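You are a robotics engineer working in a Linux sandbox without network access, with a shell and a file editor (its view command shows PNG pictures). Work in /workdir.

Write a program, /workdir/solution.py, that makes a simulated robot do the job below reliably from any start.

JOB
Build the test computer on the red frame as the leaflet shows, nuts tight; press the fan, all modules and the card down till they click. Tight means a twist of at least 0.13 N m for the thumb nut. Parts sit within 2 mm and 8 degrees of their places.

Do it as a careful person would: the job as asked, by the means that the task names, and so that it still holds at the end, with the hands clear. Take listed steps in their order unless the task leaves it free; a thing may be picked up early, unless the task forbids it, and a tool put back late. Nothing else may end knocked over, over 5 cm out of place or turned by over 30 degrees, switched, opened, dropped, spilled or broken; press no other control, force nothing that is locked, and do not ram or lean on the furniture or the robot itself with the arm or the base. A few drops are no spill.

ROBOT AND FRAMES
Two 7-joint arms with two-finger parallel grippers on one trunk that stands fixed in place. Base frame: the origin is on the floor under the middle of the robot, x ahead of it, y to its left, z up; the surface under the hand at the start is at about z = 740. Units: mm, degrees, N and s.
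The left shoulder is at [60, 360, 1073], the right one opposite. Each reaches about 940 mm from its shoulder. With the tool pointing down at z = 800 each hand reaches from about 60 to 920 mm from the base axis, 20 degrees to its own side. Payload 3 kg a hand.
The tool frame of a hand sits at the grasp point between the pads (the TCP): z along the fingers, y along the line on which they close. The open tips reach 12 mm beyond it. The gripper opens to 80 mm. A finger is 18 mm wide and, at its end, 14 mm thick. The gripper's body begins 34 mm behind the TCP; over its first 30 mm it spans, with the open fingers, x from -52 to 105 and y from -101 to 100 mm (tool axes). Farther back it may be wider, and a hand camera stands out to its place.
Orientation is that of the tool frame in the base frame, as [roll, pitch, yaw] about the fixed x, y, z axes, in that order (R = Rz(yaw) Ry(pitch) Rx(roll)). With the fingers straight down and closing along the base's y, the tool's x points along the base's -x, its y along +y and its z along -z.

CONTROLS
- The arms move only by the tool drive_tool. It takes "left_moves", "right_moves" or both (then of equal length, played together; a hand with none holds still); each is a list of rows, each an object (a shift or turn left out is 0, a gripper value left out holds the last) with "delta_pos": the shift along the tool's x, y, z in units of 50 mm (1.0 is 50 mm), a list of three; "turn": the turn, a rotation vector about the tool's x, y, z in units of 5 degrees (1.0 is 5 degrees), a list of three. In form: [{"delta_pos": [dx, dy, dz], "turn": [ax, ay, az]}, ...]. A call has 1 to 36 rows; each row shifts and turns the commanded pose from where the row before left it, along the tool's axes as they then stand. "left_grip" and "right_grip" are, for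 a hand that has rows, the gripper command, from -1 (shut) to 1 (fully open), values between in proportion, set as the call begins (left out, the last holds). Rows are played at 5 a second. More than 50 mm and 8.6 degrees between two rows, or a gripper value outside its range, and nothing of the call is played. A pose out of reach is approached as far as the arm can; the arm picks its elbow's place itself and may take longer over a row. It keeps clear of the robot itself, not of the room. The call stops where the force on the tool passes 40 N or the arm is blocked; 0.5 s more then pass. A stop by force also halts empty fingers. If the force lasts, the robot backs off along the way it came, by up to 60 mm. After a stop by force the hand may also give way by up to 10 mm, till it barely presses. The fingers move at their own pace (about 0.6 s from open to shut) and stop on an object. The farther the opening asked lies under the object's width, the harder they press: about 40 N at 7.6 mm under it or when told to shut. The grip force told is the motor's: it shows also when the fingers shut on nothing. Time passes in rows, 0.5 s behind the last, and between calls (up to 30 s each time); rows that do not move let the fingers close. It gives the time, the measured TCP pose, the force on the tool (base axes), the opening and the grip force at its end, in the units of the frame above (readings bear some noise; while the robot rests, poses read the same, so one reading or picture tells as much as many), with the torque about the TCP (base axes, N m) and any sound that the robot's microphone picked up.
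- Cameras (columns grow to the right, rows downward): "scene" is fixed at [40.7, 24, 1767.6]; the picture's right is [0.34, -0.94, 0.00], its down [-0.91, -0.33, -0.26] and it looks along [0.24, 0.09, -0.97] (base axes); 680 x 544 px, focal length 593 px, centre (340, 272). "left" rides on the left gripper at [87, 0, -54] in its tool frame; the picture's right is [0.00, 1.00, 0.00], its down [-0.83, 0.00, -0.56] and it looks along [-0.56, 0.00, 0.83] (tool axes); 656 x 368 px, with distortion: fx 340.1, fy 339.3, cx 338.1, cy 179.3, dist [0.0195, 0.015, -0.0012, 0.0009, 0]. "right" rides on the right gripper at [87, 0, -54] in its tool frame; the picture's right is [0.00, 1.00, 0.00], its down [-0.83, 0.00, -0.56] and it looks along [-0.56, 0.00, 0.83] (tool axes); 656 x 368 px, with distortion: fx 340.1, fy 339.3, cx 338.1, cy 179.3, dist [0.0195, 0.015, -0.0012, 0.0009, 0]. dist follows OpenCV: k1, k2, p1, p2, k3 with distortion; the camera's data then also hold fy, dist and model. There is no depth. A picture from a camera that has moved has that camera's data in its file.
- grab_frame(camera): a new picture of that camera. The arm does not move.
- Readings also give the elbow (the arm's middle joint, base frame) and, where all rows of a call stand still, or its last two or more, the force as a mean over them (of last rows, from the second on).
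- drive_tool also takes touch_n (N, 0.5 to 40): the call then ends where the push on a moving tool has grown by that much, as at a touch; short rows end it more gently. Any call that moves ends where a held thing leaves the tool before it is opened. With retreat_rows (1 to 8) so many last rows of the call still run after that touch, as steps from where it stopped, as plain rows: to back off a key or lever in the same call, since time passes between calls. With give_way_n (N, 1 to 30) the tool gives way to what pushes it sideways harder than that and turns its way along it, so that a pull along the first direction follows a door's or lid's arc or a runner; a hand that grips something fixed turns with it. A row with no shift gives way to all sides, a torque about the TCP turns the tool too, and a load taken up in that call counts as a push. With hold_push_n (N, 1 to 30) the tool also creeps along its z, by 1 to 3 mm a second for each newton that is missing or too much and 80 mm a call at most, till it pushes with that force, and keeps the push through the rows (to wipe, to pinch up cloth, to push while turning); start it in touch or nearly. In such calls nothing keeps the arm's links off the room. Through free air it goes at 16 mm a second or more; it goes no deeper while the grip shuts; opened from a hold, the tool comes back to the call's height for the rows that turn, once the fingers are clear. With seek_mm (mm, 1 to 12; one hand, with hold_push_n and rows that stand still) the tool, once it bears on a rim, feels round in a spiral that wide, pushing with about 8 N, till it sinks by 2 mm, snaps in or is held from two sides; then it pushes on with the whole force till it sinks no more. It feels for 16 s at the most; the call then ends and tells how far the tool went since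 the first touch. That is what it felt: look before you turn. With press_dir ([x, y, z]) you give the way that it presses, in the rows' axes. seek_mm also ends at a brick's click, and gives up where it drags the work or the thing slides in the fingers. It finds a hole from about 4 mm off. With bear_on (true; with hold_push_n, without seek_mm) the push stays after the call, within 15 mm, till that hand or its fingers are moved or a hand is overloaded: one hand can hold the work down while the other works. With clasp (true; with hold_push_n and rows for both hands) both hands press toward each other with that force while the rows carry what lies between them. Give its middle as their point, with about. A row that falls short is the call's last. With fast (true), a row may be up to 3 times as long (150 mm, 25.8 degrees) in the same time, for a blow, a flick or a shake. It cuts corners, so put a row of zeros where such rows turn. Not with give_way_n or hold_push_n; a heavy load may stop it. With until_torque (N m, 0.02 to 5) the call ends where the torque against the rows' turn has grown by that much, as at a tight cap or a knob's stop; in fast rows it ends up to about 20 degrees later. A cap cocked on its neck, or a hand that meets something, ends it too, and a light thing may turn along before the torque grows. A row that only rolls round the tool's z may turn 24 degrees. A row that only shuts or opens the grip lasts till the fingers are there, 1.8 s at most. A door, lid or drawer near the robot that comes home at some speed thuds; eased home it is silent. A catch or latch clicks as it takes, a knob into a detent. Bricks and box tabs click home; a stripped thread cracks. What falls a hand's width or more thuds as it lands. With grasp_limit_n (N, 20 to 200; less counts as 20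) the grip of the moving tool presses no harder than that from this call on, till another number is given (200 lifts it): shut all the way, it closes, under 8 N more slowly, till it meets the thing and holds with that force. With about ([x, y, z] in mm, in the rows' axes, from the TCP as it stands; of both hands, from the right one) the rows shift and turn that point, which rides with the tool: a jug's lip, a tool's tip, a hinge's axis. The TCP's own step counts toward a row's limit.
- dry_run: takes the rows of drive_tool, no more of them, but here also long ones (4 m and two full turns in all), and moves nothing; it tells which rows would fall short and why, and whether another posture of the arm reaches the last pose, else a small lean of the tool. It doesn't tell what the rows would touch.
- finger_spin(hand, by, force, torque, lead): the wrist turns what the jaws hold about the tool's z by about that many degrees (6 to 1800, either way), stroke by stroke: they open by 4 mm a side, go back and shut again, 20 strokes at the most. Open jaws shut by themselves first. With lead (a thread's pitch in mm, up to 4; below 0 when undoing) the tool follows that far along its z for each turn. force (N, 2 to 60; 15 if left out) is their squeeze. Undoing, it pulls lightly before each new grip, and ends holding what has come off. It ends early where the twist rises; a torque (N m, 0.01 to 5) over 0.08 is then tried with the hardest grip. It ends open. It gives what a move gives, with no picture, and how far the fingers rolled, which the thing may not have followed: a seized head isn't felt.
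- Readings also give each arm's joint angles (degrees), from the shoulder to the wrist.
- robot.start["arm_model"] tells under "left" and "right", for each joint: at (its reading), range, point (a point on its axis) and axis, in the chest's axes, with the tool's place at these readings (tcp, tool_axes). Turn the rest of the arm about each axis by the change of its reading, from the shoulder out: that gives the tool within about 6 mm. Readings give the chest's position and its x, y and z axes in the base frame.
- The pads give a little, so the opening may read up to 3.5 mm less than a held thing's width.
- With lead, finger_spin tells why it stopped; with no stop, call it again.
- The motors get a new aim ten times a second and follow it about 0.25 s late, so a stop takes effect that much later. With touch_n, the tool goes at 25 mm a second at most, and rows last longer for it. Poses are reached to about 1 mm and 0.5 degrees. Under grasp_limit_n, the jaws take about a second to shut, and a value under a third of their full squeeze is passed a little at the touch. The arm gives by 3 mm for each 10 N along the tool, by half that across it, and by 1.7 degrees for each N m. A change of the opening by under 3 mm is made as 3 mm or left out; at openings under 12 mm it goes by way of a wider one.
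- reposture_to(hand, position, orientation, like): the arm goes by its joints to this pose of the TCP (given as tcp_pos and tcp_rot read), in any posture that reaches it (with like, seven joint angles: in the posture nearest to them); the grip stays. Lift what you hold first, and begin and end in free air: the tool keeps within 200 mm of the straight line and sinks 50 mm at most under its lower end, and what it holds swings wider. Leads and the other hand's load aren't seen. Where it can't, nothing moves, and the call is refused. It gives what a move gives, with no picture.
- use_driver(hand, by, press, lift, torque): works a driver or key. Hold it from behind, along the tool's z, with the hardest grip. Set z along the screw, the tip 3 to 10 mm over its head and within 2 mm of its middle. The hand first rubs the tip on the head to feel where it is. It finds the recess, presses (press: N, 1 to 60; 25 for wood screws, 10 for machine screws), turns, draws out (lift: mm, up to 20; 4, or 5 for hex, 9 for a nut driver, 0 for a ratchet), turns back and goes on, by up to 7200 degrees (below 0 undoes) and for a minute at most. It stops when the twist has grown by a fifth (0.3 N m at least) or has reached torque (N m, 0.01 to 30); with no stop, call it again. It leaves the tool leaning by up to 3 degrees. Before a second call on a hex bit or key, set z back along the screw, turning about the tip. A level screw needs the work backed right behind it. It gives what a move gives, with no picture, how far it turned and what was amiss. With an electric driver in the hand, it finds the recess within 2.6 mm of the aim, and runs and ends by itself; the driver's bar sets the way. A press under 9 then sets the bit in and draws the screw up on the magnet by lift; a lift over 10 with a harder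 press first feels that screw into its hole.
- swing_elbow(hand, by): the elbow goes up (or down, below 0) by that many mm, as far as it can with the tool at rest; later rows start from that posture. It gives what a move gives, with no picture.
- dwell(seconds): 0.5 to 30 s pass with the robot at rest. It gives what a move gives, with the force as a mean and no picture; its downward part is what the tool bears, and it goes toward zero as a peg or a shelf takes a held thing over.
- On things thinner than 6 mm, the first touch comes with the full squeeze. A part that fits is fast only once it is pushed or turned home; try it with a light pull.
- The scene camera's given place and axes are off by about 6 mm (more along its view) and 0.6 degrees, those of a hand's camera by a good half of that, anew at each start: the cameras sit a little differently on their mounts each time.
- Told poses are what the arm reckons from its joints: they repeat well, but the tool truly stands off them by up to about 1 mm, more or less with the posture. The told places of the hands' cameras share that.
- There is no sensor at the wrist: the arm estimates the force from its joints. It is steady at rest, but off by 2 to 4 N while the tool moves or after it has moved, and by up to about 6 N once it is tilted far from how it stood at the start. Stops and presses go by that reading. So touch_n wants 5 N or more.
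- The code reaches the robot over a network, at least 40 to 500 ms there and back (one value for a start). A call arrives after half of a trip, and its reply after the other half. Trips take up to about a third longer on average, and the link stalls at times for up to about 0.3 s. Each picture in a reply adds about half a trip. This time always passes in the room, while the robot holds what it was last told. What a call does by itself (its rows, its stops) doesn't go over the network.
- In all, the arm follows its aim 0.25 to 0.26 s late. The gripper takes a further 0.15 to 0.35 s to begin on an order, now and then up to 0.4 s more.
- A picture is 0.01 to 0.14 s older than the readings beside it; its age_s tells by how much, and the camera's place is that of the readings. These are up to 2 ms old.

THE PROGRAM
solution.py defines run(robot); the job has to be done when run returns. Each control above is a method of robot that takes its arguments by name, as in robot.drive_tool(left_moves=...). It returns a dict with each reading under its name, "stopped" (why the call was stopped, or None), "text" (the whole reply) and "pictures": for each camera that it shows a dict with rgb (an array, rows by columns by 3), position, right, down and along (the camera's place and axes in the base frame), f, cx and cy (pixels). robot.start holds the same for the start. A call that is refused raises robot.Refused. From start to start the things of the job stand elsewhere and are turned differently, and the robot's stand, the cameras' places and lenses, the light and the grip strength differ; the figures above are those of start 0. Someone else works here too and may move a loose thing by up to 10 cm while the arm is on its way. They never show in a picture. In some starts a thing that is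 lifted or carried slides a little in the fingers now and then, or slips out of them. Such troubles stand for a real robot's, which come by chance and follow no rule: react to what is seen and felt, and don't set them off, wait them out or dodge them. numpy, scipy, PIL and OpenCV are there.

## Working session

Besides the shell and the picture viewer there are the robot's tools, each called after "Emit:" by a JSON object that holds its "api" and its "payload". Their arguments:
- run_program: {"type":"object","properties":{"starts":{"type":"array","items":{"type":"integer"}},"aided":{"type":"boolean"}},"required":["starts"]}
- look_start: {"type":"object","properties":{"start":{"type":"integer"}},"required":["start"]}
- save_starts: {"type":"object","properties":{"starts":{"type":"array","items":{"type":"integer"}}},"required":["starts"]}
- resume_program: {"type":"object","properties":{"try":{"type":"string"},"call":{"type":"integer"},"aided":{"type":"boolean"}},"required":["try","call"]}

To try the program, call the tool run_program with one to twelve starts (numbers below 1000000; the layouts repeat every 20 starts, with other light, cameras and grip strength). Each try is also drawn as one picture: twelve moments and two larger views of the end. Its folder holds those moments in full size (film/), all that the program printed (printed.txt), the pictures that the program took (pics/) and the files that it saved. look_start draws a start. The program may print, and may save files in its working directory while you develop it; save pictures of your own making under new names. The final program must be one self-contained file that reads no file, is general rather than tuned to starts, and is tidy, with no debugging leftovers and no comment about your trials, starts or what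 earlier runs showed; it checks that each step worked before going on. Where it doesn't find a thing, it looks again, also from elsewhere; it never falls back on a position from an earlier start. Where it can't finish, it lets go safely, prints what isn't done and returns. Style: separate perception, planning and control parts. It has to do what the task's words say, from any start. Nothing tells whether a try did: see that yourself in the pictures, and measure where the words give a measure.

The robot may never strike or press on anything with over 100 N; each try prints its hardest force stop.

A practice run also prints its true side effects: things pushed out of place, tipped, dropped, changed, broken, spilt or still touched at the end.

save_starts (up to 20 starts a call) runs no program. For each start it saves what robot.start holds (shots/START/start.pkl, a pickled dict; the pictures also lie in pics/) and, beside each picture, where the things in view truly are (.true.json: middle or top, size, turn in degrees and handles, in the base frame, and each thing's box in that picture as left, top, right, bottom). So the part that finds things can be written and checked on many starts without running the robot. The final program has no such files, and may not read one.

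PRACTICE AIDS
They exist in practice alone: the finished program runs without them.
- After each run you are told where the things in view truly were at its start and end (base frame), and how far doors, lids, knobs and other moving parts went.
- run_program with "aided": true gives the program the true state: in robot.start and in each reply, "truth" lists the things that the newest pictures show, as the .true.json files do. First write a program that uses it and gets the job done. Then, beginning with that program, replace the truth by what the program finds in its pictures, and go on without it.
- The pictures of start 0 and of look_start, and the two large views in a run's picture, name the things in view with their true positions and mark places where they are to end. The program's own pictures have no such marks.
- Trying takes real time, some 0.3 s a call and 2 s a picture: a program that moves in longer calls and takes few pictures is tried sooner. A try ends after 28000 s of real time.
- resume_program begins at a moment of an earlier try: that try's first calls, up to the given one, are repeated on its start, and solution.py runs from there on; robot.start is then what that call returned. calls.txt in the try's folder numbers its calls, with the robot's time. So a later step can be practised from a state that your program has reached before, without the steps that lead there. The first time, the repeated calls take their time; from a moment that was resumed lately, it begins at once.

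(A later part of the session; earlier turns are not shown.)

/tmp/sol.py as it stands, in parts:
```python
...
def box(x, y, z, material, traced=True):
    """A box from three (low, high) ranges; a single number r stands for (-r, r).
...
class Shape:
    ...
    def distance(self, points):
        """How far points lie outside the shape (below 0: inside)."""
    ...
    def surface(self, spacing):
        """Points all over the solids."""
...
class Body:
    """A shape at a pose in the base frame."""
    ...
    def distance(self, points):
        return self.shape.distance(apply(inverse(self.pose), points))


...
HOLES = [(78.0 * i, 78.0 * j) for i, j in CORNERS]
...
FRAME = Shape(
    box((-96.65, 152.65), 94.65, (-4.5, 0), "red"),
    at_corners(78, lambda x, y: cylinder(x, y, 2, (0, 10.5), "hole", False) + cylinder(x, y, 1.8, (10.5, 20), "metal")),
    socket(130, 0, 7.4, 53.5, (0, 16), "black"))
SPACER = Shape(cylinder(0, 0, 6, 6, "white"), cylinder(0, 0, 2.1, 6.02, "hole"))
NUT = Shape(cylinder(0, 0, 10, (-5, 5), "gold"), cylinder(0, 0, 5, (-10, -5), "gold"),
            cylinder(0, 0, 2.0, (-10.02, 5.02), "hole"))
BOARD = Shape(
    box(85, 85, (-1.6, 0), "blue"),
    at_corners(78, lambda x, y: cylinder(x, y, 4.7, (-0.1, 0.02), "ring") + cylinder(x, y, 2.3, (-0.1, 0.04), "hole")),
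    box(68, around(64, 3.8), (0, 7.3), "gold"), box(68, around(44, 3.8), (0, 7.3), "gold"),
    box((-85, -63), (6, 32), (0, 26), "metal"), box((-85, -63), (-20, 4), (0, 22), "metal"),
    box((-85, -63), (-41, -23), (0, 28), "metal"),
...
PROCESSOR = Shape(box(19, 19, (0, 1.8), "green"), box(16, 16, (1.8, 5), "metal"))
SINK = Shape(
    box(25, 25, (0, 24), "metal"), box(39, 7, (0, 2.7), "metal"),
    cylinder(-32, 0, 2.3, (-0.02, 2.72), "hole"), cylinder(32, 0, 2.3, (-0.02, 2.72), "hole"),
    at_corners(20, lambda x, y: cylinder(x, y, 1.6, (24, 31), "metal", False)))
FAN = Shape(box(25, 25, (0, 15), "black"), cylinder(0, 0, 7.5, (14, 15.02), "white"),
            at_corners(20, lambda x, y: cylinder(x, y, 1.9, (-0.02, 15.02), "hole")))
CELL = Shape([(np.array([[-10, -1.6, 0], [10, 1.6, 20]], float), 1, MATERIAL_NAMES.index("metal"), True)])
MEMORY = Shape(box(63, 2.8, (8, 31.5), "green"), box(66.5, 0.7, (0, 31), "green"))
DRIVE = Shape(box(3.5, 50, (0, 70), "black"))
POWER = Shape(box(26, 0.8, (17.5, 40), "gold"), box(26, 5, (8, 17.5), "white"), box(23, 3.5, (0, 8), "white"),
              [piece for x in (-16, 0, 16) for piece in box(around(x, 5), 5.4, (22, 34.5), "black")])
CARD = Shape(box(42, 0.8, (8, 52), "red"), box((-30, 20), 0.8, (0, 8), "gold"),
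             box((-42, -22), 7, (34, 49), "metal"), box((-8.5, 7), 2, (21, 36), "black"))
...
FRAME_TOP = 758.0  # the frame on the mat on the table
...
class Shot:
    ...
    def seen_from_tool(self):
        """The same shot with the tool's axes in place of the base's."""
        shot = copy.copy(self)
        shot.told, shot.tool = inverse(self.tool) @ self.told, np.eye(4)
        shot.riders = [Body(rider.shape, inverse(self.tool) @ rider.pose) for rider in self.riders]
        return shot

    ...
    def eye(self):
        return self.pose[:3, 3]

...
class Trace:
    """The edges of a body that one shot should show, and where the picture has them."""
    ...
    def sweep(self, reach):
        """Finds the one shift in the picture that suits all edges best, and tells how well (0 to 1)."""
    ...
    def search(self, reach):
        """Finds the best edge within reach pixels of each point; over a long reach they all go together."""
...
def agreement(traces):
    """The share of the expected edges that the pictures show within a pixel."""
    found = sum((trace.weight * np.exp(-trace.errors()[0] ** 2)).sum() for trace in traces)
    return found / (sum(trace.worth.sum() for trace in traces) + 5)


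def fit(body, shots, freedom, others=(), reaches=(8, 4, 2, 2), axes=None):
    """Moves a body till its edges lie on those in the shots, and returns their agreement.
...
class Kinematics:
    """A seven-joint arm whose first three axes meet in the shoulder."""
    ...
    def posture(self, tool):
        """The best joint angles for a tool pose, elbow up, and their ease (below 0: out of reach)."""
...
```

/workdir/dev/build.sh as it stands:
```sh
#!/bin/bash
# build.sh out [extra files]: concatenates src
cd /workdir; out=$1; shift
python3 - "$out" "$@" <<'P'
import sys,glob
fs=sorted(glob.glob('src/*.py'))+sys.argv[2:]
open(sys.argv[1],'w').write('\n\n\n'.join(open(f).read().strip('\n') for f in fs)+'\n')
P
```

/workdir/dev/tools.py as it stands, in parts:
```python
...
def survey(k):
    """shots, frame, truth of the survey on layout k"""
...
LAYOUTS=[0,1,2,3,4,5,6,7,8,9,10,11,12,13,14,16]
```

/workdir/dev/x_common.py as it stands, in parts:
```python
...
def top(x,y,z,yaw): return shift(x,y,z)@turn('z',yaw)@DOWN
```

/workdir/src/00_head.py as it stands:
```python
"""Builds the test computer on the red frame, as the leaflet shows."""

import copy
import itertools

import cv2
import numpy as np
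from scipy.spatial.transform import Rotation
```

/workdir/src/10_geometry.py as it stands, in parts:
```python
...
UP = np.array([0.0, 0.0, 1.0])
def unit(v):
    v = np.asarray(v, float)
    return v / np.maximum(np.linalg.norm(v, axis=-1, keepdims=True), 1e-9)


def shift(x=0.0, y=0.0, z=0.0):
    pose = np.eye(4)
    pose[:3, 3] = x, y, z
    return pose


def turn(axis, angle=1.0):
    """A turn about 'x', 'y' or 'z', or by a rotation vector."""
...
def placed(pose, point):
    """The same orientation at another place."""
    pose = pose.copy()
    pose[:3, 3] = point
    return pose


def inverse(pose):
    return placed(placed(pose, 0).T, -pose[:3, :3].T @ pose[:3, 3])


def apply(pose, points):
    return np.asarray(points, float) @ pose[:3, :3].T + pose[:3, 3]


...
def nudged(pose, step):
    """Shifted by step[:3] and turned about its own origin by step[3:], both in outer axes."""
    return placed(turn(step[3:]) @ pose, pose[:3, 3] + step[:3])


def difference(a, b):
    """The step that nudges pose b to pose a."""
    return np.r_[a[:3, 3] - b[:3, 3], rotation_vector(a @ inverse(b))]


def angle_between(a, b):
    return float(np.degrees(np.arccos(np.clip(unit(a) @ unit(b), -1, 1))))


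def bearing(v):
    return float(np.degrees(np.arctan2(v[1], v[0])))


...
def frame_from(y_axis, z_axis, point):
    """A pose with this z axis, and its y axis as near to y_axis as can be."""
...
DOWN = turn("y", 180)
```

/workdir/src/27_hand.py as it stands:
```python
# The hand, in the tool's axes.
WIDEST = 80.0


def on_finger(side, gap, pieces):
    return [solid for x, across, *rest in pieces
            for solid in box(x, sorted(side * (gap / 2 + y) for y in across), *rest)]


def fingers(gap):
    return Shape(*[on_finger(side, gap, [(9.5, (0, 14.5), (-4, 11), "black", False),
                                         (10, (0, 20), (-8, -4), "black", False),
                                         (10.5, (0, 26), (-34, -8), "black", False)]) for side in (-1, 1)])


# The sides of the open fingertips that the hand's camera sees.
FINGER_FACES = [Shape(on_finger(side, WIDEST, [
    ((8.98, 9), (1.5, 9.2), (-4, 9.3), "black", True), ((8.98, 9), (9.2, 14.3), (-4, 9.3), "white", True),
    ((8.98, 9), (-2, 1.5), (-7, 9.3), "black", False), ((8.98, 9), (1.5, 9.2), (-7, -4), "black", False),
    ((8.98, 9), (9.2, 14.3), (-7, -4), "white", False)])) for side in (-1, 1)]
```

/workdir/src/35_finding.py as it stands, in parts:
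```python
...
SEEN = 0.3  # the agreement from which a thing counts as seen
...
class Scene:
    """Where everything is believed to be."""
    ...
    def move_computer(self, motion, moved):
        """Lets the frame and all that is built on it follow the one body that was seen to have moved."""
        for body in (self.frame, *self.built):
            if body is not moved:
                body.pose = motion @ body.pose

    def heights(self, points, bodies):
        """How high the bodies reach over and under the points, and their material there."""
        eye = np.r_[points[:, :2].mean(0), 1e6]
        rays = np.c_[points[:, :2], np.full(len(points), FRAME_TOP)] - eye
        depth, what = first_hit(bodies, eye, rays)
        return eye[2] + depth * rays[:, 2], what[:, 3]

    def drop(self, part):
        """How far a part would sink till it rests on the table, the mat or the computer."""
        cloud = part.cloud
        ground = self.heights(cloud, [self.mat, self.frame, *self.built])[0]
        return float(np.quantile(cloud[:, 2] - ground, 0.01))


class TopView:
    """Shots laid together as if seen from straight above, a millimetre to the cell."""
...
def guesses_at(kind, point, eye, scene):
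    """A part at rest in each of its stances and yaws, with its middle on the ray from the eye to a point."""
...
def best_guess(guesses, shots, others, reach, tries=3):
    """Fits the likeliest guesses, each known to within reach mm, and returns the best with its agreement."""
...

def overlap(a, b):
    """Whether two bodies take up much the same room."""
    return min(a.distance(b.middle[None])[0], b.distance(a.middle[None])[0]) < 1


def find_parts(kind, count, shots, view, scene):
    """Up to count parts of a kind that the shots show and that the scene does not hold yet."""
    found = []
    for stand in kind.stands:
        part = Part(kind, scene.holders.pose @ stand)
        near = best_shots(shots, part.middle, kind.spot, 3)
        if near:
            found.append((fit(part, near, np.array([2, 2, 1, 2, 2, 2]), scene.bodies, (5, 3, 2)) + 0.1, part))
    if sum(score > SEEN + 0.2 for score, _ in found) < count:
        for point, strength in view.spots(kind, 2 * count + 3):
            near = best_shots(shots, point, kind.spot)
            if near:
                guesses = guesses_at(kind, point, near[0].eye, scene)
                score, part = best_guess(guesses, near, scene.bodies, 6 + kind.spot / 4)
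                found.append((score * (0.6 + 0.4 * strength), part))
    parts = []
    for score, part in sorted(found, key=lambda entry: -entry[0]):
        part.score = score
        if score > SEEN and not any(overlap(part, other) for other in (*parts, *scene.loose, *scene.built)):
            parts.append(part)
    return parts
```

```bash
cd /workdir && cat > src/26_kinds.py <<'E'
X, Y, Z = np.eye(3)


class Pinch:
    """A way to hold a part: a point between the pads, depth mm ahead of the TCP, and the line across them.

    lean is the most that the fingers may lean from the part's z while it is put in (below 0: not for that).
    """

    def __init__(self, point, across, width, depth, lean=30.0, cost=0.0):
        self.pose = frame_from(across, Y if across[2] else -Z, point)
        self.width, self.depth, self.lean, self.cost = width, depth, lean, cost


def all_round(width, depth, lean):
    return [Pinch((0, 0, 0), turn("z", yaw)[:3, 1], width, depth, lean, cost=0.6 * (yaw % 30 > 0))
            for yaw in range(0, 180, 15)]


def tipped(axis, period, *angles):
    return [(turn(axis, angle), period) for angle in angles]


def yaws(step):
    return [turn("z", yaw) for yaw in range(0, 360, step)]


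class Kind:
    """A sort of part: how it shows in a picture, how it can stand or lie, and how it can be held.

    cue and spot: what marks it out from above, and the radius of that mark.
    stances: the turns in which it can rest, each with the yaw after which it looks the same again.
    alike: the turns after which it fits its place as before.  stands: its poses in the mat's holders.
    thin: it stands upright only in a slot.
    """

    def __init__(self, name, shape, cue, spot, stances, pinches, alike=(np.eye(4),), stands=(), thin=False):
        self.name, self.shape, self.cue, self.spot = name, shape, cue, spot
        self.stances, self.pinches, self.alike, self.stands, self.thin = stances, pinches, alike, stands, thin
        self.round = stances[0][1] == 0
        self.cloud = shape.surface(max(shape.radius / 12, 2.0))

    def orientations(self):
        step = float(np.clip(np.degrees(6 / self.shape.radius), 9, 30))
        return [turn("z", yaw) @ stance for stance, period in self.stances
                for yaw in np.linspace(0, period, max(int(period / step), 1), endpoint=False)]


SPACERS = Kind("spacer", SPACER, "bright", 6, tipped("y", 0, 0) + tipped("y", 180, 90), all_round(12, 8, 16), yaws(30))
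NUTS = Kind("thumb nut", NUT, "gold", 10, tipped("y", 0, 0, 180) + tipped("y", 360, 45, 90), all_round(20, 10, 2),
            yaws(30))
BOARDS = Kind("board", BOARD, "blue", 80, tipped("y", 360, 0), [Pinch((-10, 9, 3.5), X, 42.5, 10, 16)])
PROCESSORS = Kind("processor", PROCESSOR, "green", 22, tipped("y", 90, 0), [Pinch((0, 0, 0.9), Y, 38, 10)],
                  stands=[shift(-282, -135, -3) @ turn("z", 5)])
CELLS = Kind("clock cell", CELL, "bright", 8, tipped("x", 180, 0) + tipped("x", 0, 90),
             [Pinch((0, 0, 16.5), Y, 3.2, 8, 46)],
             [shift(z=10) @ turn("y", angle) @ shift(z=-10) for angle in range(-45, 46, 15)],
             [shift(353, -10, -10) @ turn("z", 90)], thin=True)
SINKS = Kind("heat sink", SINK, "ribbed", 25, tipped("y", 180, 0), [Pinch((0, 0, 21), Y, 50, 8)], yaws(180))
FANS = Kind("fan", FAN, "dark", 25, tipped("y", 90, 0), [Pinch((0, 0, 7.5), across, 50, 7.5, 16) for across in (X, Y)],
            yaws(90))
MEMORIES = Kind("memory module", MEMORY, "green", 25, tipped("x", 180, 0, 90),
                [Pinch((0, 0, 28), Y, 5.6, 9.5, 8), Pinch((40, 0, 28), Y, 5.6, 9.5, 8, 3),
                 *[Pinch((-10, y, 15.7), Z, 31.5, 10, -1) for y in (-0.7, 0.7)]],
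                stands=[shift(x, 35, -10) @ turn("z", 90) for x in (208, 254)], thin=True)
DRIVES = Kind("drive", DRIVE, "dark", 40, tipped("y", 180, 0, 90),
              [Pinch((0, 0, 60), X, 7, 4), Pinch((0, 35, 60), X, 7, 4, 8, 3), Pinch((0, -15, 35), Z, 70, 10, -1)],
              stands=[shift(310, 40, -10)], thin=True)
POWERS = Kind("power module", POWER, "gold", 20, tipped("x", 180, 0) + tipped("x", 360, 90),
              [Pinch((0, 0, 28), Y, 10.8, 8, 16), Pinch((0, 0, 13), X, 52, 8, -1)],
              stands=[shift(266, -153, -10)], thin=True)
CARDS = Kind("card", CARD, "red", 32, tipped("x", 360, 0, 90, -90),
             [Pinch((-5, 0, 45), Y, 1.6, 6, 8), Pinch((14, 0, 45), Y, 1.6, 6, 8, 1), Pinch((28, 0, 45), Y, 1.6, 6, 8, 2),
              *[Pinch((-32, y, 41.5), X, 20, 9.5, -1) for y in (-4.5, 4.5)]],
             stands=[shift(253, -87, -10) @ turn("z", yaw) for yaw in (0, 180)], thin=True)

# What is in the kit, large parts first.
KIT = {BOARDS: 1, DRIVES: 1, MEMORIES: 2, CARDS: 1, POWERS: 1, SINKS: 1, FANS: 1, PROCESSORS: 1, CELLS: 1,
       NUTS: 4, SPACERS: 4}


class Part(Body):
    def __init__(self, kind, pose):
        super().__init__(kind.shape, pose)
        self.kind = kind

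    @property
    def cloud(self):
        return apply(self.pose, self.kind.cloud)

    @property
    def tilt(self):
        return angle_between(self.pose[:3, 2], UP)


class Step:
    """One part of the leaflet: its seat on the frame (base None) or on another part, and how it is made fast.

    mouth is the height over the seat at which the part meets its studs, pins or slot.
    """

    def __init__(self, kind, base, seat, mouth, fastening=None):
        self.kind, self.base, self.seat, self.mouth, self.fastening = kind, base, seat, mouth, fastening


STEPS = [
    *[Step(SPACERS, None, shift(x, y, 6), 20) for x, y in HOLES],
    Step(BOARDS, None, shift(z=13.6), 8),
    *[Step(NUTS, BOARDS, shift(x, y, 10), 7.8, "screw") for x, y in HOLES],
    Step(PROCESSORS, BOARDS, shift(-10, -6, 2.4), 3.3),
    Step(CELLS, BOARDS, shift(-24, -44), 7.4),
    Step(SINKS, BOARDS, shift(-10, -6, 7.4), 9.1),
    Step(FANS, SINKS, shift(z=24), 7, "click"),
    *[Step(MEMORIES, BOARDS, shift(0, y), 7.3, "click") for y in (44, 64)],
    Step(DRIVES, None, shift(130), 16),
    Step(CARDS, BOARDS, shift(-10, -72), 7, "click"),
    Step(POWERS, BOARDS, shift(52, -42), 10, "click")]
E
python3 - <<'E'
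s=open('/workdir/src/27_hand.py').read()
a=s.index('def fingers(gap)');b=s.index('# The sides of the open')
s=s[:a]+'''@functools.lru_cache(64)
def fingers(gap):
    slices = [(9, 14, (3, 12)), (9.5, 14.5, (-4, 3)), (10, 18, (-10, -4)), (10.5, 22, (-18, -10)), (10.5, 26, (-34, -18))]
    return Shape(*[on_finger(side, gap, [(x, (0, y), z, "black", False) for x, y, z in slices]) for side in (-1, 1)])


@functools.lru_cache(64)
def finger_cloud(gap):
    return fingers(gap).surface(3.5)


# The gripper's body, the camera on its bracket, and the wrist.
PALM = Shape(*[box(x, y, z, "white", False) for x, y, z in [
    (30, 101, (-100, -34)), ((-52, -30), 45, (-78, -38)), ((30, 80), 25, (-100, -60)), ((86, 104), 70, (-85, -44)),
    ((74, 114), 70, (-85, -58)), (50, 50, (-260, -100))]])
PALM_CLOUD = PALM.surface(7.0)

'''+s[b:]
open('/workdir/src/27_hand.py','w').write(s)
s=open('/workdir/src/00_head.py').read().replace('import itertools','import functools\nimport itertools')
open('/workdir/src/00_head.py','w').write(s)
s=open('/workdir/src/10_geometry.py').read().replace('''def inverse(pose):''','''def raised(pose, height):
    return shift(z=height) @ pose


def backed(tool, distance):
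    """A tool pose drawn back along its fingers."""
    return tool @ shift(z=-distance)


def inverse(pose):''').replace('''def angle_between(''','''def poses_between(a, b, count):
    """Poses along the straight way from a to b, both included."""
    step = difference(b, a)
    return [nudged(a, step * i / count) for i in range(count + 1)]


def angle_between(''')
open('/workdir/src/10_geometry.py','w').write(s)
s=open('/workdir/src/35_finding.py').read()
s=s.replace('''        cloud = part.cloud
        ground = self.heights(cloud, [self.mat, self.frame, *self.built])[0]
        return float(np.quantile(cloud[:, 2] - ground, 0.01))
''','''        cloud = part.middle + (part.cloud - part.middle) * (0.5, 0.5, 1)
        return float((cloud[:, 2] - self.heights(cloud, [self.mat, self.frame, *self.built])[0]).min())

    def base(self, step):
        return next((part for part in self.built if part.kind is step.base), self.frame)

    def seat(self, step):
        return self.base(step).pose @ step.seat
''')
s=s.replace('''            parts.append(part)
    return parts''','''            level(part, scene)
            parts.append(part)
    return parts''')
s=s.replace('''def overlap(a, b):''','''def level(part, scene):
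    """Puts a round part that nearly rests flat exactly so, with its y axis level, and tells whether it rests flat."""
    if not part.kind.round:
        return False
    axis = part.pose[:3, 2] * (-1 if part.kind is SPACERS and part.tilt > 90 else 1)
    tilt = angle_between(axis, UP)
    stance = min((0, 45, 90, 180), key=lambda angle: abs(angle - tilt))
    yaw = turn("z", bearing(axis if 12 < tilt < 168 else part.pose[:3, 1]) - 90 * (not 12 < tilt < 168))
    flat = Part(part.kind, placed(yaw @ turn("y", stance), part.pose[:3, 3]))
    if abs(tilt - stance) < 12 and abs(scene.drop(flat)) < 3.5:
        part.pose = raised(flat.pose, -scene.drop(flat))
        return True
    part.pose = placed(turn("z", bearing(axis)) @ turn("y", tilt), part.pose[:3, 3])
    return False


def overlap(a, b):''')
open('/workdir/src/35_finding.py','w').write(s)
E
cat > src/38_tracking.py <<'E'
# ----------------------------------------------------------------------------
# Perception, third part: following things from near by
# ----------------------------------------------------------------------------

def seen_in(shot, body, others):
    trace = Trace(shot, body, [*others, *shot.riders])
    trace.search(2)
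    return agreement([trace])


def relocate(part, shots, scene):
    """Corrects a loose part's pose from near shots, and tells whether the last of them shows it."""
    others = [body for body in scene.bodies if body is not part]
    in_holder = any(np.linalg.norm(difference(part.pose, scene.holders.pose @ stand)) < 8 for stand in part.kind.stands)
    if in_holder:
        fit(part, shots, np.array([3, 3, 0.4, 3, 3, 3]), others, (12, 5, 3, 2))
    elif len(shots) == 1:
        guesses = [part] + (guesses_at(part.kind, part.middle, shots[0].eye, scene) if part.kind.round else [])
        part.pose = best_guess(guesses, shots, others, 10, 4)[1].pose
    else:
        fit(part, shots, np.array([2, 2, 2, 4, 4, 4]), others, (5, 3, 2))
    if level(part, scene):
        fit(part, shots, np.array([2, 2, 0.2, 0.1, 0.1, 6]), others, (4, 2, 2))
        level(part, scene)
    return seen_in(shots[-1], part, others) > SEEN


def refit_held(held, shot):
    """Corrects a held part's pose in the tool's axes, and tells whether the shot shows it."""
    shots, start = [shot.seen_from_tool()], held.pose
    if fit(held, shots, np.array([1.2, 0.3, 0.6, 0.5, 2.5, 0.5]), reaches=(6, 3, 2)) < 0.45:
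        pivot = np.array([0, 0, 6.0])
        guesses = [Part(held.kind, shift(*pivot) @ turn("y", angle) @ shift(*-pivot) @ start) for angle in range(-40, 41, 8)]
        scores = [Trace(shots[0], guess, shots[0].riders).sweep(36) for guess in guesses]
        for i in np.argsort(scores)[-3:]:
            score = fit(guesses[i], shots, np.array([6, 0.3, 4, 0.5, 8, 0.5]), reaches=(36, 8, 4, 2))
            if score > seen_in(shots[0], held, []) + 0.08:
                held.pose = guesses[i].pose
    return seen_in(shots[0], held, []) > SEEN - 0.05


def refit_base(base, shots, scene):
    """Corrects the pose of the frame or of a part on it, and tells whether the last shot shows it."""
    start = base.pose
    score = fit(base, shots, np.array([1.5, 1.5, 0.4, 0.1, 0.1, 0.7]), scene.bodies, (6, 3, 2))
    if score < 0.5:
        moved = Body(base.shape, start)
        others = [body for body in (scene.holders, *scene.loose)]
        fit(moved, shots[-1:], np.array([12, 12, 0.2, 0.1, 0.1, 4]), others, (40, 16, 8, 4, 2))
        if seen_in(shots[-1], moved, others) > seen_in(shots[-1], base, others) + 0.1:
            base.pose = moved.pose
    scene.move_computer(base.pose @ inverse(start), base)
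    return seen_in(shots[-1], base, scene.bodies) > SEEN


def height_over_seat(kind, seat, shot, scene):
    """How high a part that was put in stands over its seat, or None if the shot does not show it there."""
    part = Part(kind, seat)
    score = fit(part, [shot], np.array([0.4, 0.4, 3, 1.5, 1.5, 1.5]), scene.bodies, (10, 4, 2))
    return float(part.middle[2] - Part(kind, seat).middle[2]) if score > SEEN - 0.05 else None
E
cat > src/55_planning.py <<'E'
# ----------------------------------------------------------------------------
# Planning, second part: grips, room for the hand, and ways
# ----------------------------------------------------------------------------

CARRYING_HEIGHT = FRAME_TOP + 100  # of the lowest point of the hand and its load
HOVER = 50.0


def room(points, obstacles, enough=12.0):
    """The least distance from the points to the obstacles, or enough if there is more."""
    for body in obstacles:
        local = apply(inverse(body.pose), points)
        near = ((local > body.shape.bounds[0] - enough) & (local < body.shape.bounds[1] + enough)).all(1)
        if near.any():
            enough = min(enough, body.shape.distance(local[near]).min())
    return enough


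def hand_room(tool, gap, obstacles):
    """The room that a hand has, with more of it asked for the palm than for the fingers."""
    return min(room(apply(tool, finger_cloud(round(gap))), obstacles), room(apply(tool, PALM_CLOUD), obstacles) - 4)


def lean_of(tool):
    return angle_between(tool[:3, 2], -UP)


class Grip:
    """A pinch with the tool's pose in the part's axes."""

    def __init__(self, pinch, pose, cost):
        self.pinch, self.pose, self.cost = pinch, pose, cost
        self.openings = [min(max(pinch.width + spare, 13), WIDEST) for spare in (13, 6)]
        self.release = min(max(pinch.width + 2.5, 12.5), WIDEST)


def grips(part):
    """The grips from above on a part as it lies, the best first."""
    found = []
    for pinch, tilt, flip in itertools.product(part.kind.pinches, np.arange(-180, 180, 7.5), (0, 180)):
        tool = backed(part.pose @ pinch.pose @ turn("y", tilt) @ turn("z", flip), pinch.depth)
        lean, upward = lean_of(tool), unit(UP - tool[:3, 1] * tool[2, 1])
        if lean < 48 and abs(tool[2, 1]) < 0.45:
            for lift in np.arange(0, 1.6 + lean / 9, 1.5):
                pose = inverse(part.pose) @ shift(*lift * upward) @ tool
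                found.append(Grip(pinch, pose, pinch.cost + 0.4 * lift + (lean / 25) ** 2 + 4 * tool[2, 1] ** 2))
    return sorted(found, key=lambda grip: grip.cost)


class Plan:
    """Who takes a part with which grip and opening, and where it is to go.

    It goes to the seat in the turn given by alike, or else to a pose on the mat (rest), or else to a pose in the
    air (meeting), where the other hand goes on by a second plan.
    """

    def __init__(self, cost, arm=None, grip=None, opening=None, alike=None, rest=None, meeting=None, second=None):
        self.cost, self.arm, self.grip, self.opening = cost, arm, grip, opening
        self.alike, self.rest, self.meeting, self.second = alike, rest, meeting, second


class Planner:
    def __init__(self, scene, arms):
        self.scene, self.arms, self.known = scene, arms, {}

    def strain(self, arm, tool):
        """From 0 for an easy pose of the arm to infinity for one out of reach."""
        key = arm.side, np.round(tool, 2).tobytes()
        if key not in self.known:
            ease = arm.kinematics.posture(tool)[1]
            self.known[key] = np.inf if ease < 4 else max(16 - ease, 0) * 0.25
        return self.known[key]

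    def crowding(self, tool, gap, obstacles, least=0.3):
        """From 0 for a hand with room to infinity for one that would touch something."""
        key = gap, least, np.round(tool, 2).tobytes()
        if key not in self.known:
            free = hand_room(tool, gap, obstacles)
            self.known[key] = np.inf if free < least else 0.8 * max(2 - free, 0) + 0.1 * max(6 - free, 0)
        return self.known[key]

    def taking(self, arm, part, grip):
        """The cost of taking a part, and the opening to come with."""
        tool, obstacles = part.pose @ grip.pose, self.scene.obstacles(part)
        cost = grip.cost + self.strain(arm, tool) + 0.7 * arm.parked
        if cost < np.inf:
            cost += 0.5 * self.strain(arm, backed(tool, HOVER))
        if cost < np.inf and hand_room(tool, grip.openings[1], [part]) > 0.3:
            crowding, opening = min((self.crowding(tool, opening, obstacles) + extra, opening)
                                    for opening, extra in zip(grip.openings, (0, 0.8)))
            if crowding < np.inf and self.crowding(backed(tool, HOVER), opening, obstacles) < np.inf:
                return cost + crowding, opening
        return np.inf, None

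    def seating(self, arm, part, grip, step, start=None):
        """The cost of putting a part in its seat, and the turn in which it goes there."""
        best, seat = (np.inf, None), self.scene.seat(step)
        for alike in part.kind.alike:
            tool = seat @ alike @ grip.pose
            lean = angle_between(tool[:3, 2], -seat[:3, 2])
            if lean <= grip.pinch.lean:
                cost = (lean / 12) ** 2 + self.strain(arm, tool)
                cost += 0 if start is None else np.linalg.norm(difference(tool, start)[3:]) / 200
                if cost < best[0]:
                    cost += self.crowding(tool, grip.release, self.scene.obstacles(part), -4.5)
                if cost < best[0] and self.strain(arm, raised(tool, HOVER)) < np.inf:
                    best = cost, alike
        return best

    def plan(self, part, step):
        """The best way to get a part into its seat, or a step nearer to it."""
        self.known = {}
        best = self.direct(part, step)
        if best.cost > 12:
            other = self.hand_over(part, step) if part.kind.thin else self.set_down(part)
            best = min(best, other, key=lambda plan: plan.cost)
        return best

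    def direct(self, part, step):
        best = Plan(np.inf)
        for grip in grips(part):
            if grip.cost >= best.cost:
                break
            if not part.kind.thin and lean_of(grip.pose) > grip.pinch.lean or grip.pinch.lean < 0:
                continue
            for arm in self.arms:
                cost, opening = self.taking(arm, part, grip)
                if cost < best.cost:
                    more, alike = self.seating(arm, part, grip, step, part.pose @ grip.pose)
                    if cost + more < best.cost:
                        best = Plan(cost + more, arm, grip, opening, alike=alike)
        return best

    def free_places(self, part):
        """Places on the mat where a part would be easy to take again, the best first."""
        points = apply(self.scene.mat.pose, [(x, y, -10) for x in range(-300, 361, 15) for y in range(-170, 101, 15)])
        obstacles = self.scene.obstacles(part, self.scene.mat)
        free = np.min([body.distance(points + (0, 0, z)) for body in obstacles for z in (8, 30)], 0) - part.shape.radius
        edge = np.min([points[:, :2] - points[:, :2].min(0), points[:, :2].max(0) - points[:, :2]], (0, 2))
        reach = np.array([np.linalg.norm((points - arm.kinematics.shoulder)[:, :2], axis=1) for arm in self.arms])
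        usable = (free > 14) & (edge + 20 > part.shape.radius + 12) & ((reach > 350) & (reach < 680)).any(0)
        order = np.argsort(np.linalg.norm(points - part.middle, axis=1) / 15 - np.minimum(free, 50))
        places = []
        for point in points[order][usable[order]]:
            if len(places) < 5 and all(np.linalg.norm(point - other) > 50 for other in places):
                places.append(point)
        return places

    def resting(self, arm, held, pitch, gap, places):
        """The cost of setting a part down that is held thus in the tool's axes, and the tool's pose for it."""
        best, obstacles = (np.inf, None), self.scene.obstacles(*[p for p in self.scene.loose if p is arm.wanted])
        for rank, point in enumerate(places):
            for yaw in yaws(30):
                tool = yaw @ turn("y", pitch) @ DOWN
                part = Part(held.kind, tool @ held.pose)
                tool = shift(*point - (*part.middle[:2], part.cloud[:, 2].min())) @ tool
                cost = 0.3 * rank + self.strain(arm, tool)
                if cost < best[0]:
                    cost += self.crowding(tool, gap, obstacles) + self.strain(arm, raised(tool, HOVER))
                    best = min(best, (cost, tool), key=lambda entry: entry[0])
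            if best[0] < 0.3 * rank + 2.5:
                break
        return best

    @staticmethod
    def righting(held, gap):
        """The pitch of the tool that sets a part down most nearly upright, and how far from good that leaves it."""
        best = np.inf, None
        for pitch in np.arange(-45, 48, 3.75):
            tool = turn("y", pitch) @ DOWN
            part = Part(held.kind, tool @ held.pose)
            cost = min((part.tilt / 8) ** 2, 12 + ((part.tilt - 90) / 8) ** 2 if held.kind.round else np.inf)
            if cost < best[0] and min(part.tilt, abs(part.tilt - 90)) < (21 if held.kind.round else 8):
                lowest = min(apply(tool, finger_cloud(round(gap)))[:, 2].min(), apply(tool, PALM_CLOUD)[:, 2].min() - 4)
                if lowest > part.cloud[:, 2].min() + 0.5:
                    best = cost, pitch
        return best

    def set_down(self, part):
        """A way to put a part on the mat, where it is more upright or easier to reach."""
        best, places, options = Plan(np.inf), self.free_places(part), []
        for grip in grips(part):
            if abs((part.pose @ grip.pose)[2, 1]) < 0.15 or part.tilt < 20:
                cost, pitch = self.righting(Part(part.kind, inverse(grip.pose)), grip.openings[1])
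                if cost < 12 or cost < np.inf and part.tilt > 120:
                    options.append((grip.cost + cost, cost, pitch, grip))
        for least, cost, pitch, grip in sorted(options, key=lambda option: option[0]):
            if 6 + least >= best.cost - 1.5:
                break
            for arm in self.arms:
                arm.wanted = part
                taking, opening = self.taking(arm, part, grip)
                if 6 + cost + taking < best.cost:
                    more, tool = self.resting(arm, Part(part.kind, inverse(grip.pose)), pitch, grip.openings[1], places)
                    if 6 + cost + taking + more < best.cost:
                        best = Plan(6 + cost + taking + more, arm, grip, opening, rest=tool @ inverse(grip.pose))
        return best

    def hand_over(self, part, step):
        """A way for one hand to lift a thin part and for the other to take it by its top."""
        best, seated = Plan(np.inf), Part(part.kind, self.scene.seat(step))
        lasts = [grip for grip in grips(seated) if lean_of(grip.pose) <= grip.pinch.lean and grip.cost < grip.pinch.cost + 0.4]
        for giver, taker in itertools.permutations(self.arms):
            seconds = [Plan(last.cost + cost, taker, last, last.openings[0], alike=alike)
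                       for last in lasts for cost, alike in [self.seating(taker, part, last, step)] if cost < np.inf]
            for grip in grips(part):
                if 8 + grip.cost >= best.cost - 1:
                    break
                cost, opening = self.taking(giver, part, grip)
                for second in sorted(seconds, key=lambda plan: plan.cost):
                    if 8 + cost + second.cost < best.cost - 0.5 and self.apart(grip, second.grip):
                        more, meeting = self.meeting(giver, grip, taker, second.grip)
                        if 8 + cost + second.cost + more < best.cost:
                            best = Plan(8 + cost + second.cost + more, giver, grip, opening, meeting=meeting, second=second)
        return best

    @staticmethod
    def apart(first, second):
        """Whether two hands on one part keep clear of each other, also as the second comes and the first goes."""
        for coming, going in ((0, 0), (20, 0), (HOVER, 0), (0, 20), (0, HOVER)):
            giver = backed(first.pose, going)
            obstacles = [Body(PALM, giver), Body(fingers(round(first.openings[1])), giver)]
            if hand_room(backed(second.pose, coming), second.openings[0], obstacles) < 5:
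                return False
        return True

    def meeting(self, giver, first, taker, second):
        """The cost of the best pose in the air for a part that both hands hold, each leaning in from its own side."""
        a, b = first.pose[:3, 2], second.pose[:3, 2]
        across = unit(taker.kinematics.shoulder - giver.kinematics.shoulder)
        middle = (giver.kinematics.shoulder + taker.kinematics.shoulder) / 2
        upright = frame_from(across, -UP, (0, 0, 0)) @ inverse(frame_from(a - b, a + b, first.pose[:3, 3]))
        best = np.inf, None
        for ahead, yaw, roll, pitch in itertools.product((400, 330), (0, -25, 25), (0, -18, 18), (0, -25, 25)):
            pose = shift(middle[0] + ahead, middle[1], CARRYING_HEIGHT + 60) @ turn([roll, pitch, yaw]) @ upright
            cost = (abs(yaw) + abs(roll) + abs(pitch)) / 60
            for arm, grip, back in itertools.chain(*[[(giver, first, back), (taker, second, back)] for back in (0, 70)]):
                if cost < best[0]:
                    cost += 0.5 * self.strain(arm, backed(pose @ grip.pose, back))
            if cost < best[0] and min(hand_room(pose @ grip.pose, 20, self.scene.obstacles()) for grip in (first, second)) > 7:
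                best = cost, pose
        return best

    def viewpoint(self, arm, target, distance, pitch=34, yaw=0):
        """A tool pose from which the hand's camera looks at a target, as near to that pitch and yaw as can be."""
        changes = itertools.product(range(-40, 41, 10), range(-180, 180, 15))
        for lean, twist in sorted(changes, key=lambda change: 2 * abs(change[0]) + abs(change[1])):
            tool = turn("z", yaw + twist) @ turn("y", pitch + lean) @ DOWN
            camera = tool @ arm.mount
            tool = placed(tool, target - camera[:3, 2] * distance - camera[:3, 3])
            if self.strain(arm, tool) < 2.5 and (self.scene is None or hand_room(tool, WIDEST, self.scene.obstacles()) > 7):
                return tool
        return None

    @staticmethod
    def load(arm, tool):
        """Points of the hand and of what it holds."""
        clouds = [finger_cloud(round(arm.gap)), PALM_CLOUD] + ([arm.held.cloud] if arm.held else [])
        return apply(tool, np.concatenate(clouds))

    def clear(self, arm, start, goal):
        """Whether the straight way between two poses is free."""
        count = int(np.linalg.norm(difference(goal, start)) / 20) + 1
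        return self.scene is None or all(room(self.load(arm, tool), self.scene.obstacles()) > 6
                                         for tool in poses_between(start, goal, count)[1:])

    def perch(self, arm, tool):
        """A pose at the carrying height, from which the way down to this one is straight and free."""
        height = max(CARRYING_HEIGHT - self.load(arm, tool)[:, 2].min(), 0)
        outward = unit((tool[:3, 3] - arm.kinematics.shoulder) * (1, 1, 0))
        for out in (0, 25, -25, 50, -50, 80, -80):
            perch = shift(*out * outward + height * UP) @ tool
            if self.strain(arm, perch) < np.inf and (out == 0 or self.clear(arm, tool, perch)):
                return perch
        return raised(tool, height)
E
cat > dev/t_plan.py <<'E'
from tools import *
class A:
    def __init__(s,side,st):
        chest=frame_from(*st["chest axes"][1:],st["chest position"]);s.side=side;s.kinematics=Kinematics(st["arm_model"][side],chest);s.parked=False;s.held=None;s.wanted=None
def scene_of(k):
    f=f'/tmp/scene{k}.pkl';names={v.name:v for v in KIT}
    if not os.path.exists(f):
        S,F,T=survey(k);F.pose[2,3]=758;sc=Scene(F);V=TopView(S,sc)
        for kind,n in KIT.items(): sc.loose+=find_parts(kind,n,S,V,sc)[:n]
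        pickle.dump((F.pose,[(p.kind.name,p.pose) for p in sc.loose]),open(f,'wb'))
    F,P=pickle.load(open(f,'rb'));sc=Scene(Body(FRAME,F));sc.loose=[Part(names[n],p) for n,p in P];return sc
def job(k):
    sc=scene_of(k);st=pickle.load(open(f'/workdir/shots/{k}/start.pkl','rb'));arms=[A(s,st) for s in ('left','right')];pl=Planner(sc,arms);out=[];t0=time.time()
    for step in STEPS:
        ps=[p for p in sc.loose if p.kind is step.kind];s='-'
        if ps:
            p=ps[0];s=''
            for _ in range(4):
                t1=time.time();P=pl.plan(p,step)
                if P.cost==np.inf: s+='FAIL';break
                s+='%s%d'%(P.arm.side[0].upper(),P.cost)+('^%d'%lean_of(p.pose@P.grip.pose) if lean_of(p.pose@P.grip.pose)>10 else '')+('(%ds)'%(time.time()-t1) if time.time()-t1>5 else '')
                if P.meeting is not None: s+='H x%d'%P.second.grip.pinch.pose[0,3]
                if P.rest is None: break
                t=Part(p.kind,P.rest);s+='>t%d>'%t.tilt;p.pose=placed(turn('y',90*(t.tilt>45)),P.rest[:3,3]);p.pose=raised(p.pose,-sc.drop(p))
            sc.loose.remove(p)
        sc.built.append(Part(step.kind,sc.seat(step)));out.append(step.kind.name.split()[-1][:3]+':'+s if step.kind not in (SPACERS,NUTS) else s)
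    return f'{k} {time.time()-t0:.0f}s '+' '.join(out)
if __name__=='__main__':
    from multiprocessing import Pool
    cv2.setNumThreads(1)
    for r in Pool(2).imap(job,[int(a) for a in sys.argv[1:]] or LAYOUTS): print(r,flush=True)
E
export OMP_NUM_THREADS=1 OPENBLAS_NUM_THREADS=1; timeout 570 dev/py dev/t_plan.py 0 3 6 7 9 16 2>&1 | tail -20
```

```text
0 45s R4^14 R0 R8^17(8s)>t0>R0 R0 boa:L0 R8^22>t0>R0 L0 R1 L0 pro:L6^16 cel:FAIL sin:R0 fan:L0^14 mod:FAIL mod:FAIL dri:L0 car:L12^28H x14 mod:L0
3 33s R0 R0 R0 L0 boa:L0 R1 R0 L0 R0 pro:R2 cel:FAIL sin:R0 fan:L0 mod:FAIL mod:FAIL dri:L0 car:FAIL mod:L0
6 30s R0 L0 L0 L0 boa:L0 R0 L0 R9^45 R3^45 pro:R2 cel:L5^45 sin:R0 fan:R1^15 mod:FAIL mod:FAIL dri:R0 car:L13^26H x14 mod:L0
7 43s R0 L0 L1(5s) L0 boa:L0 R27^45(8s)>t104>FAIL L0 FAIL L1 pro:R2 cel:FAIL sin:R0 fan:L1 mod:FAIL mod:FAIL dri:L0 car:L12^26H x14 mod:L0
9 24s L0 L0 L0 FAIL boa:- L0 R3^45 R0 L0 pro:L2 cel:L4^44 sin:L0 fan:L1^13 mod:FAIL mod:FAIL dri:R0 car:R12^16H x28 mod:L0
16 33s R4(5s) R1(6s) L1 R0 boa:L0 R0 L3^45 R2^39 R0 pro:R3 cel:FAIL sin:R0 fan:L4^14 mod:FAIL mod:L6 dri:L0 car:L0 mod:L0
```

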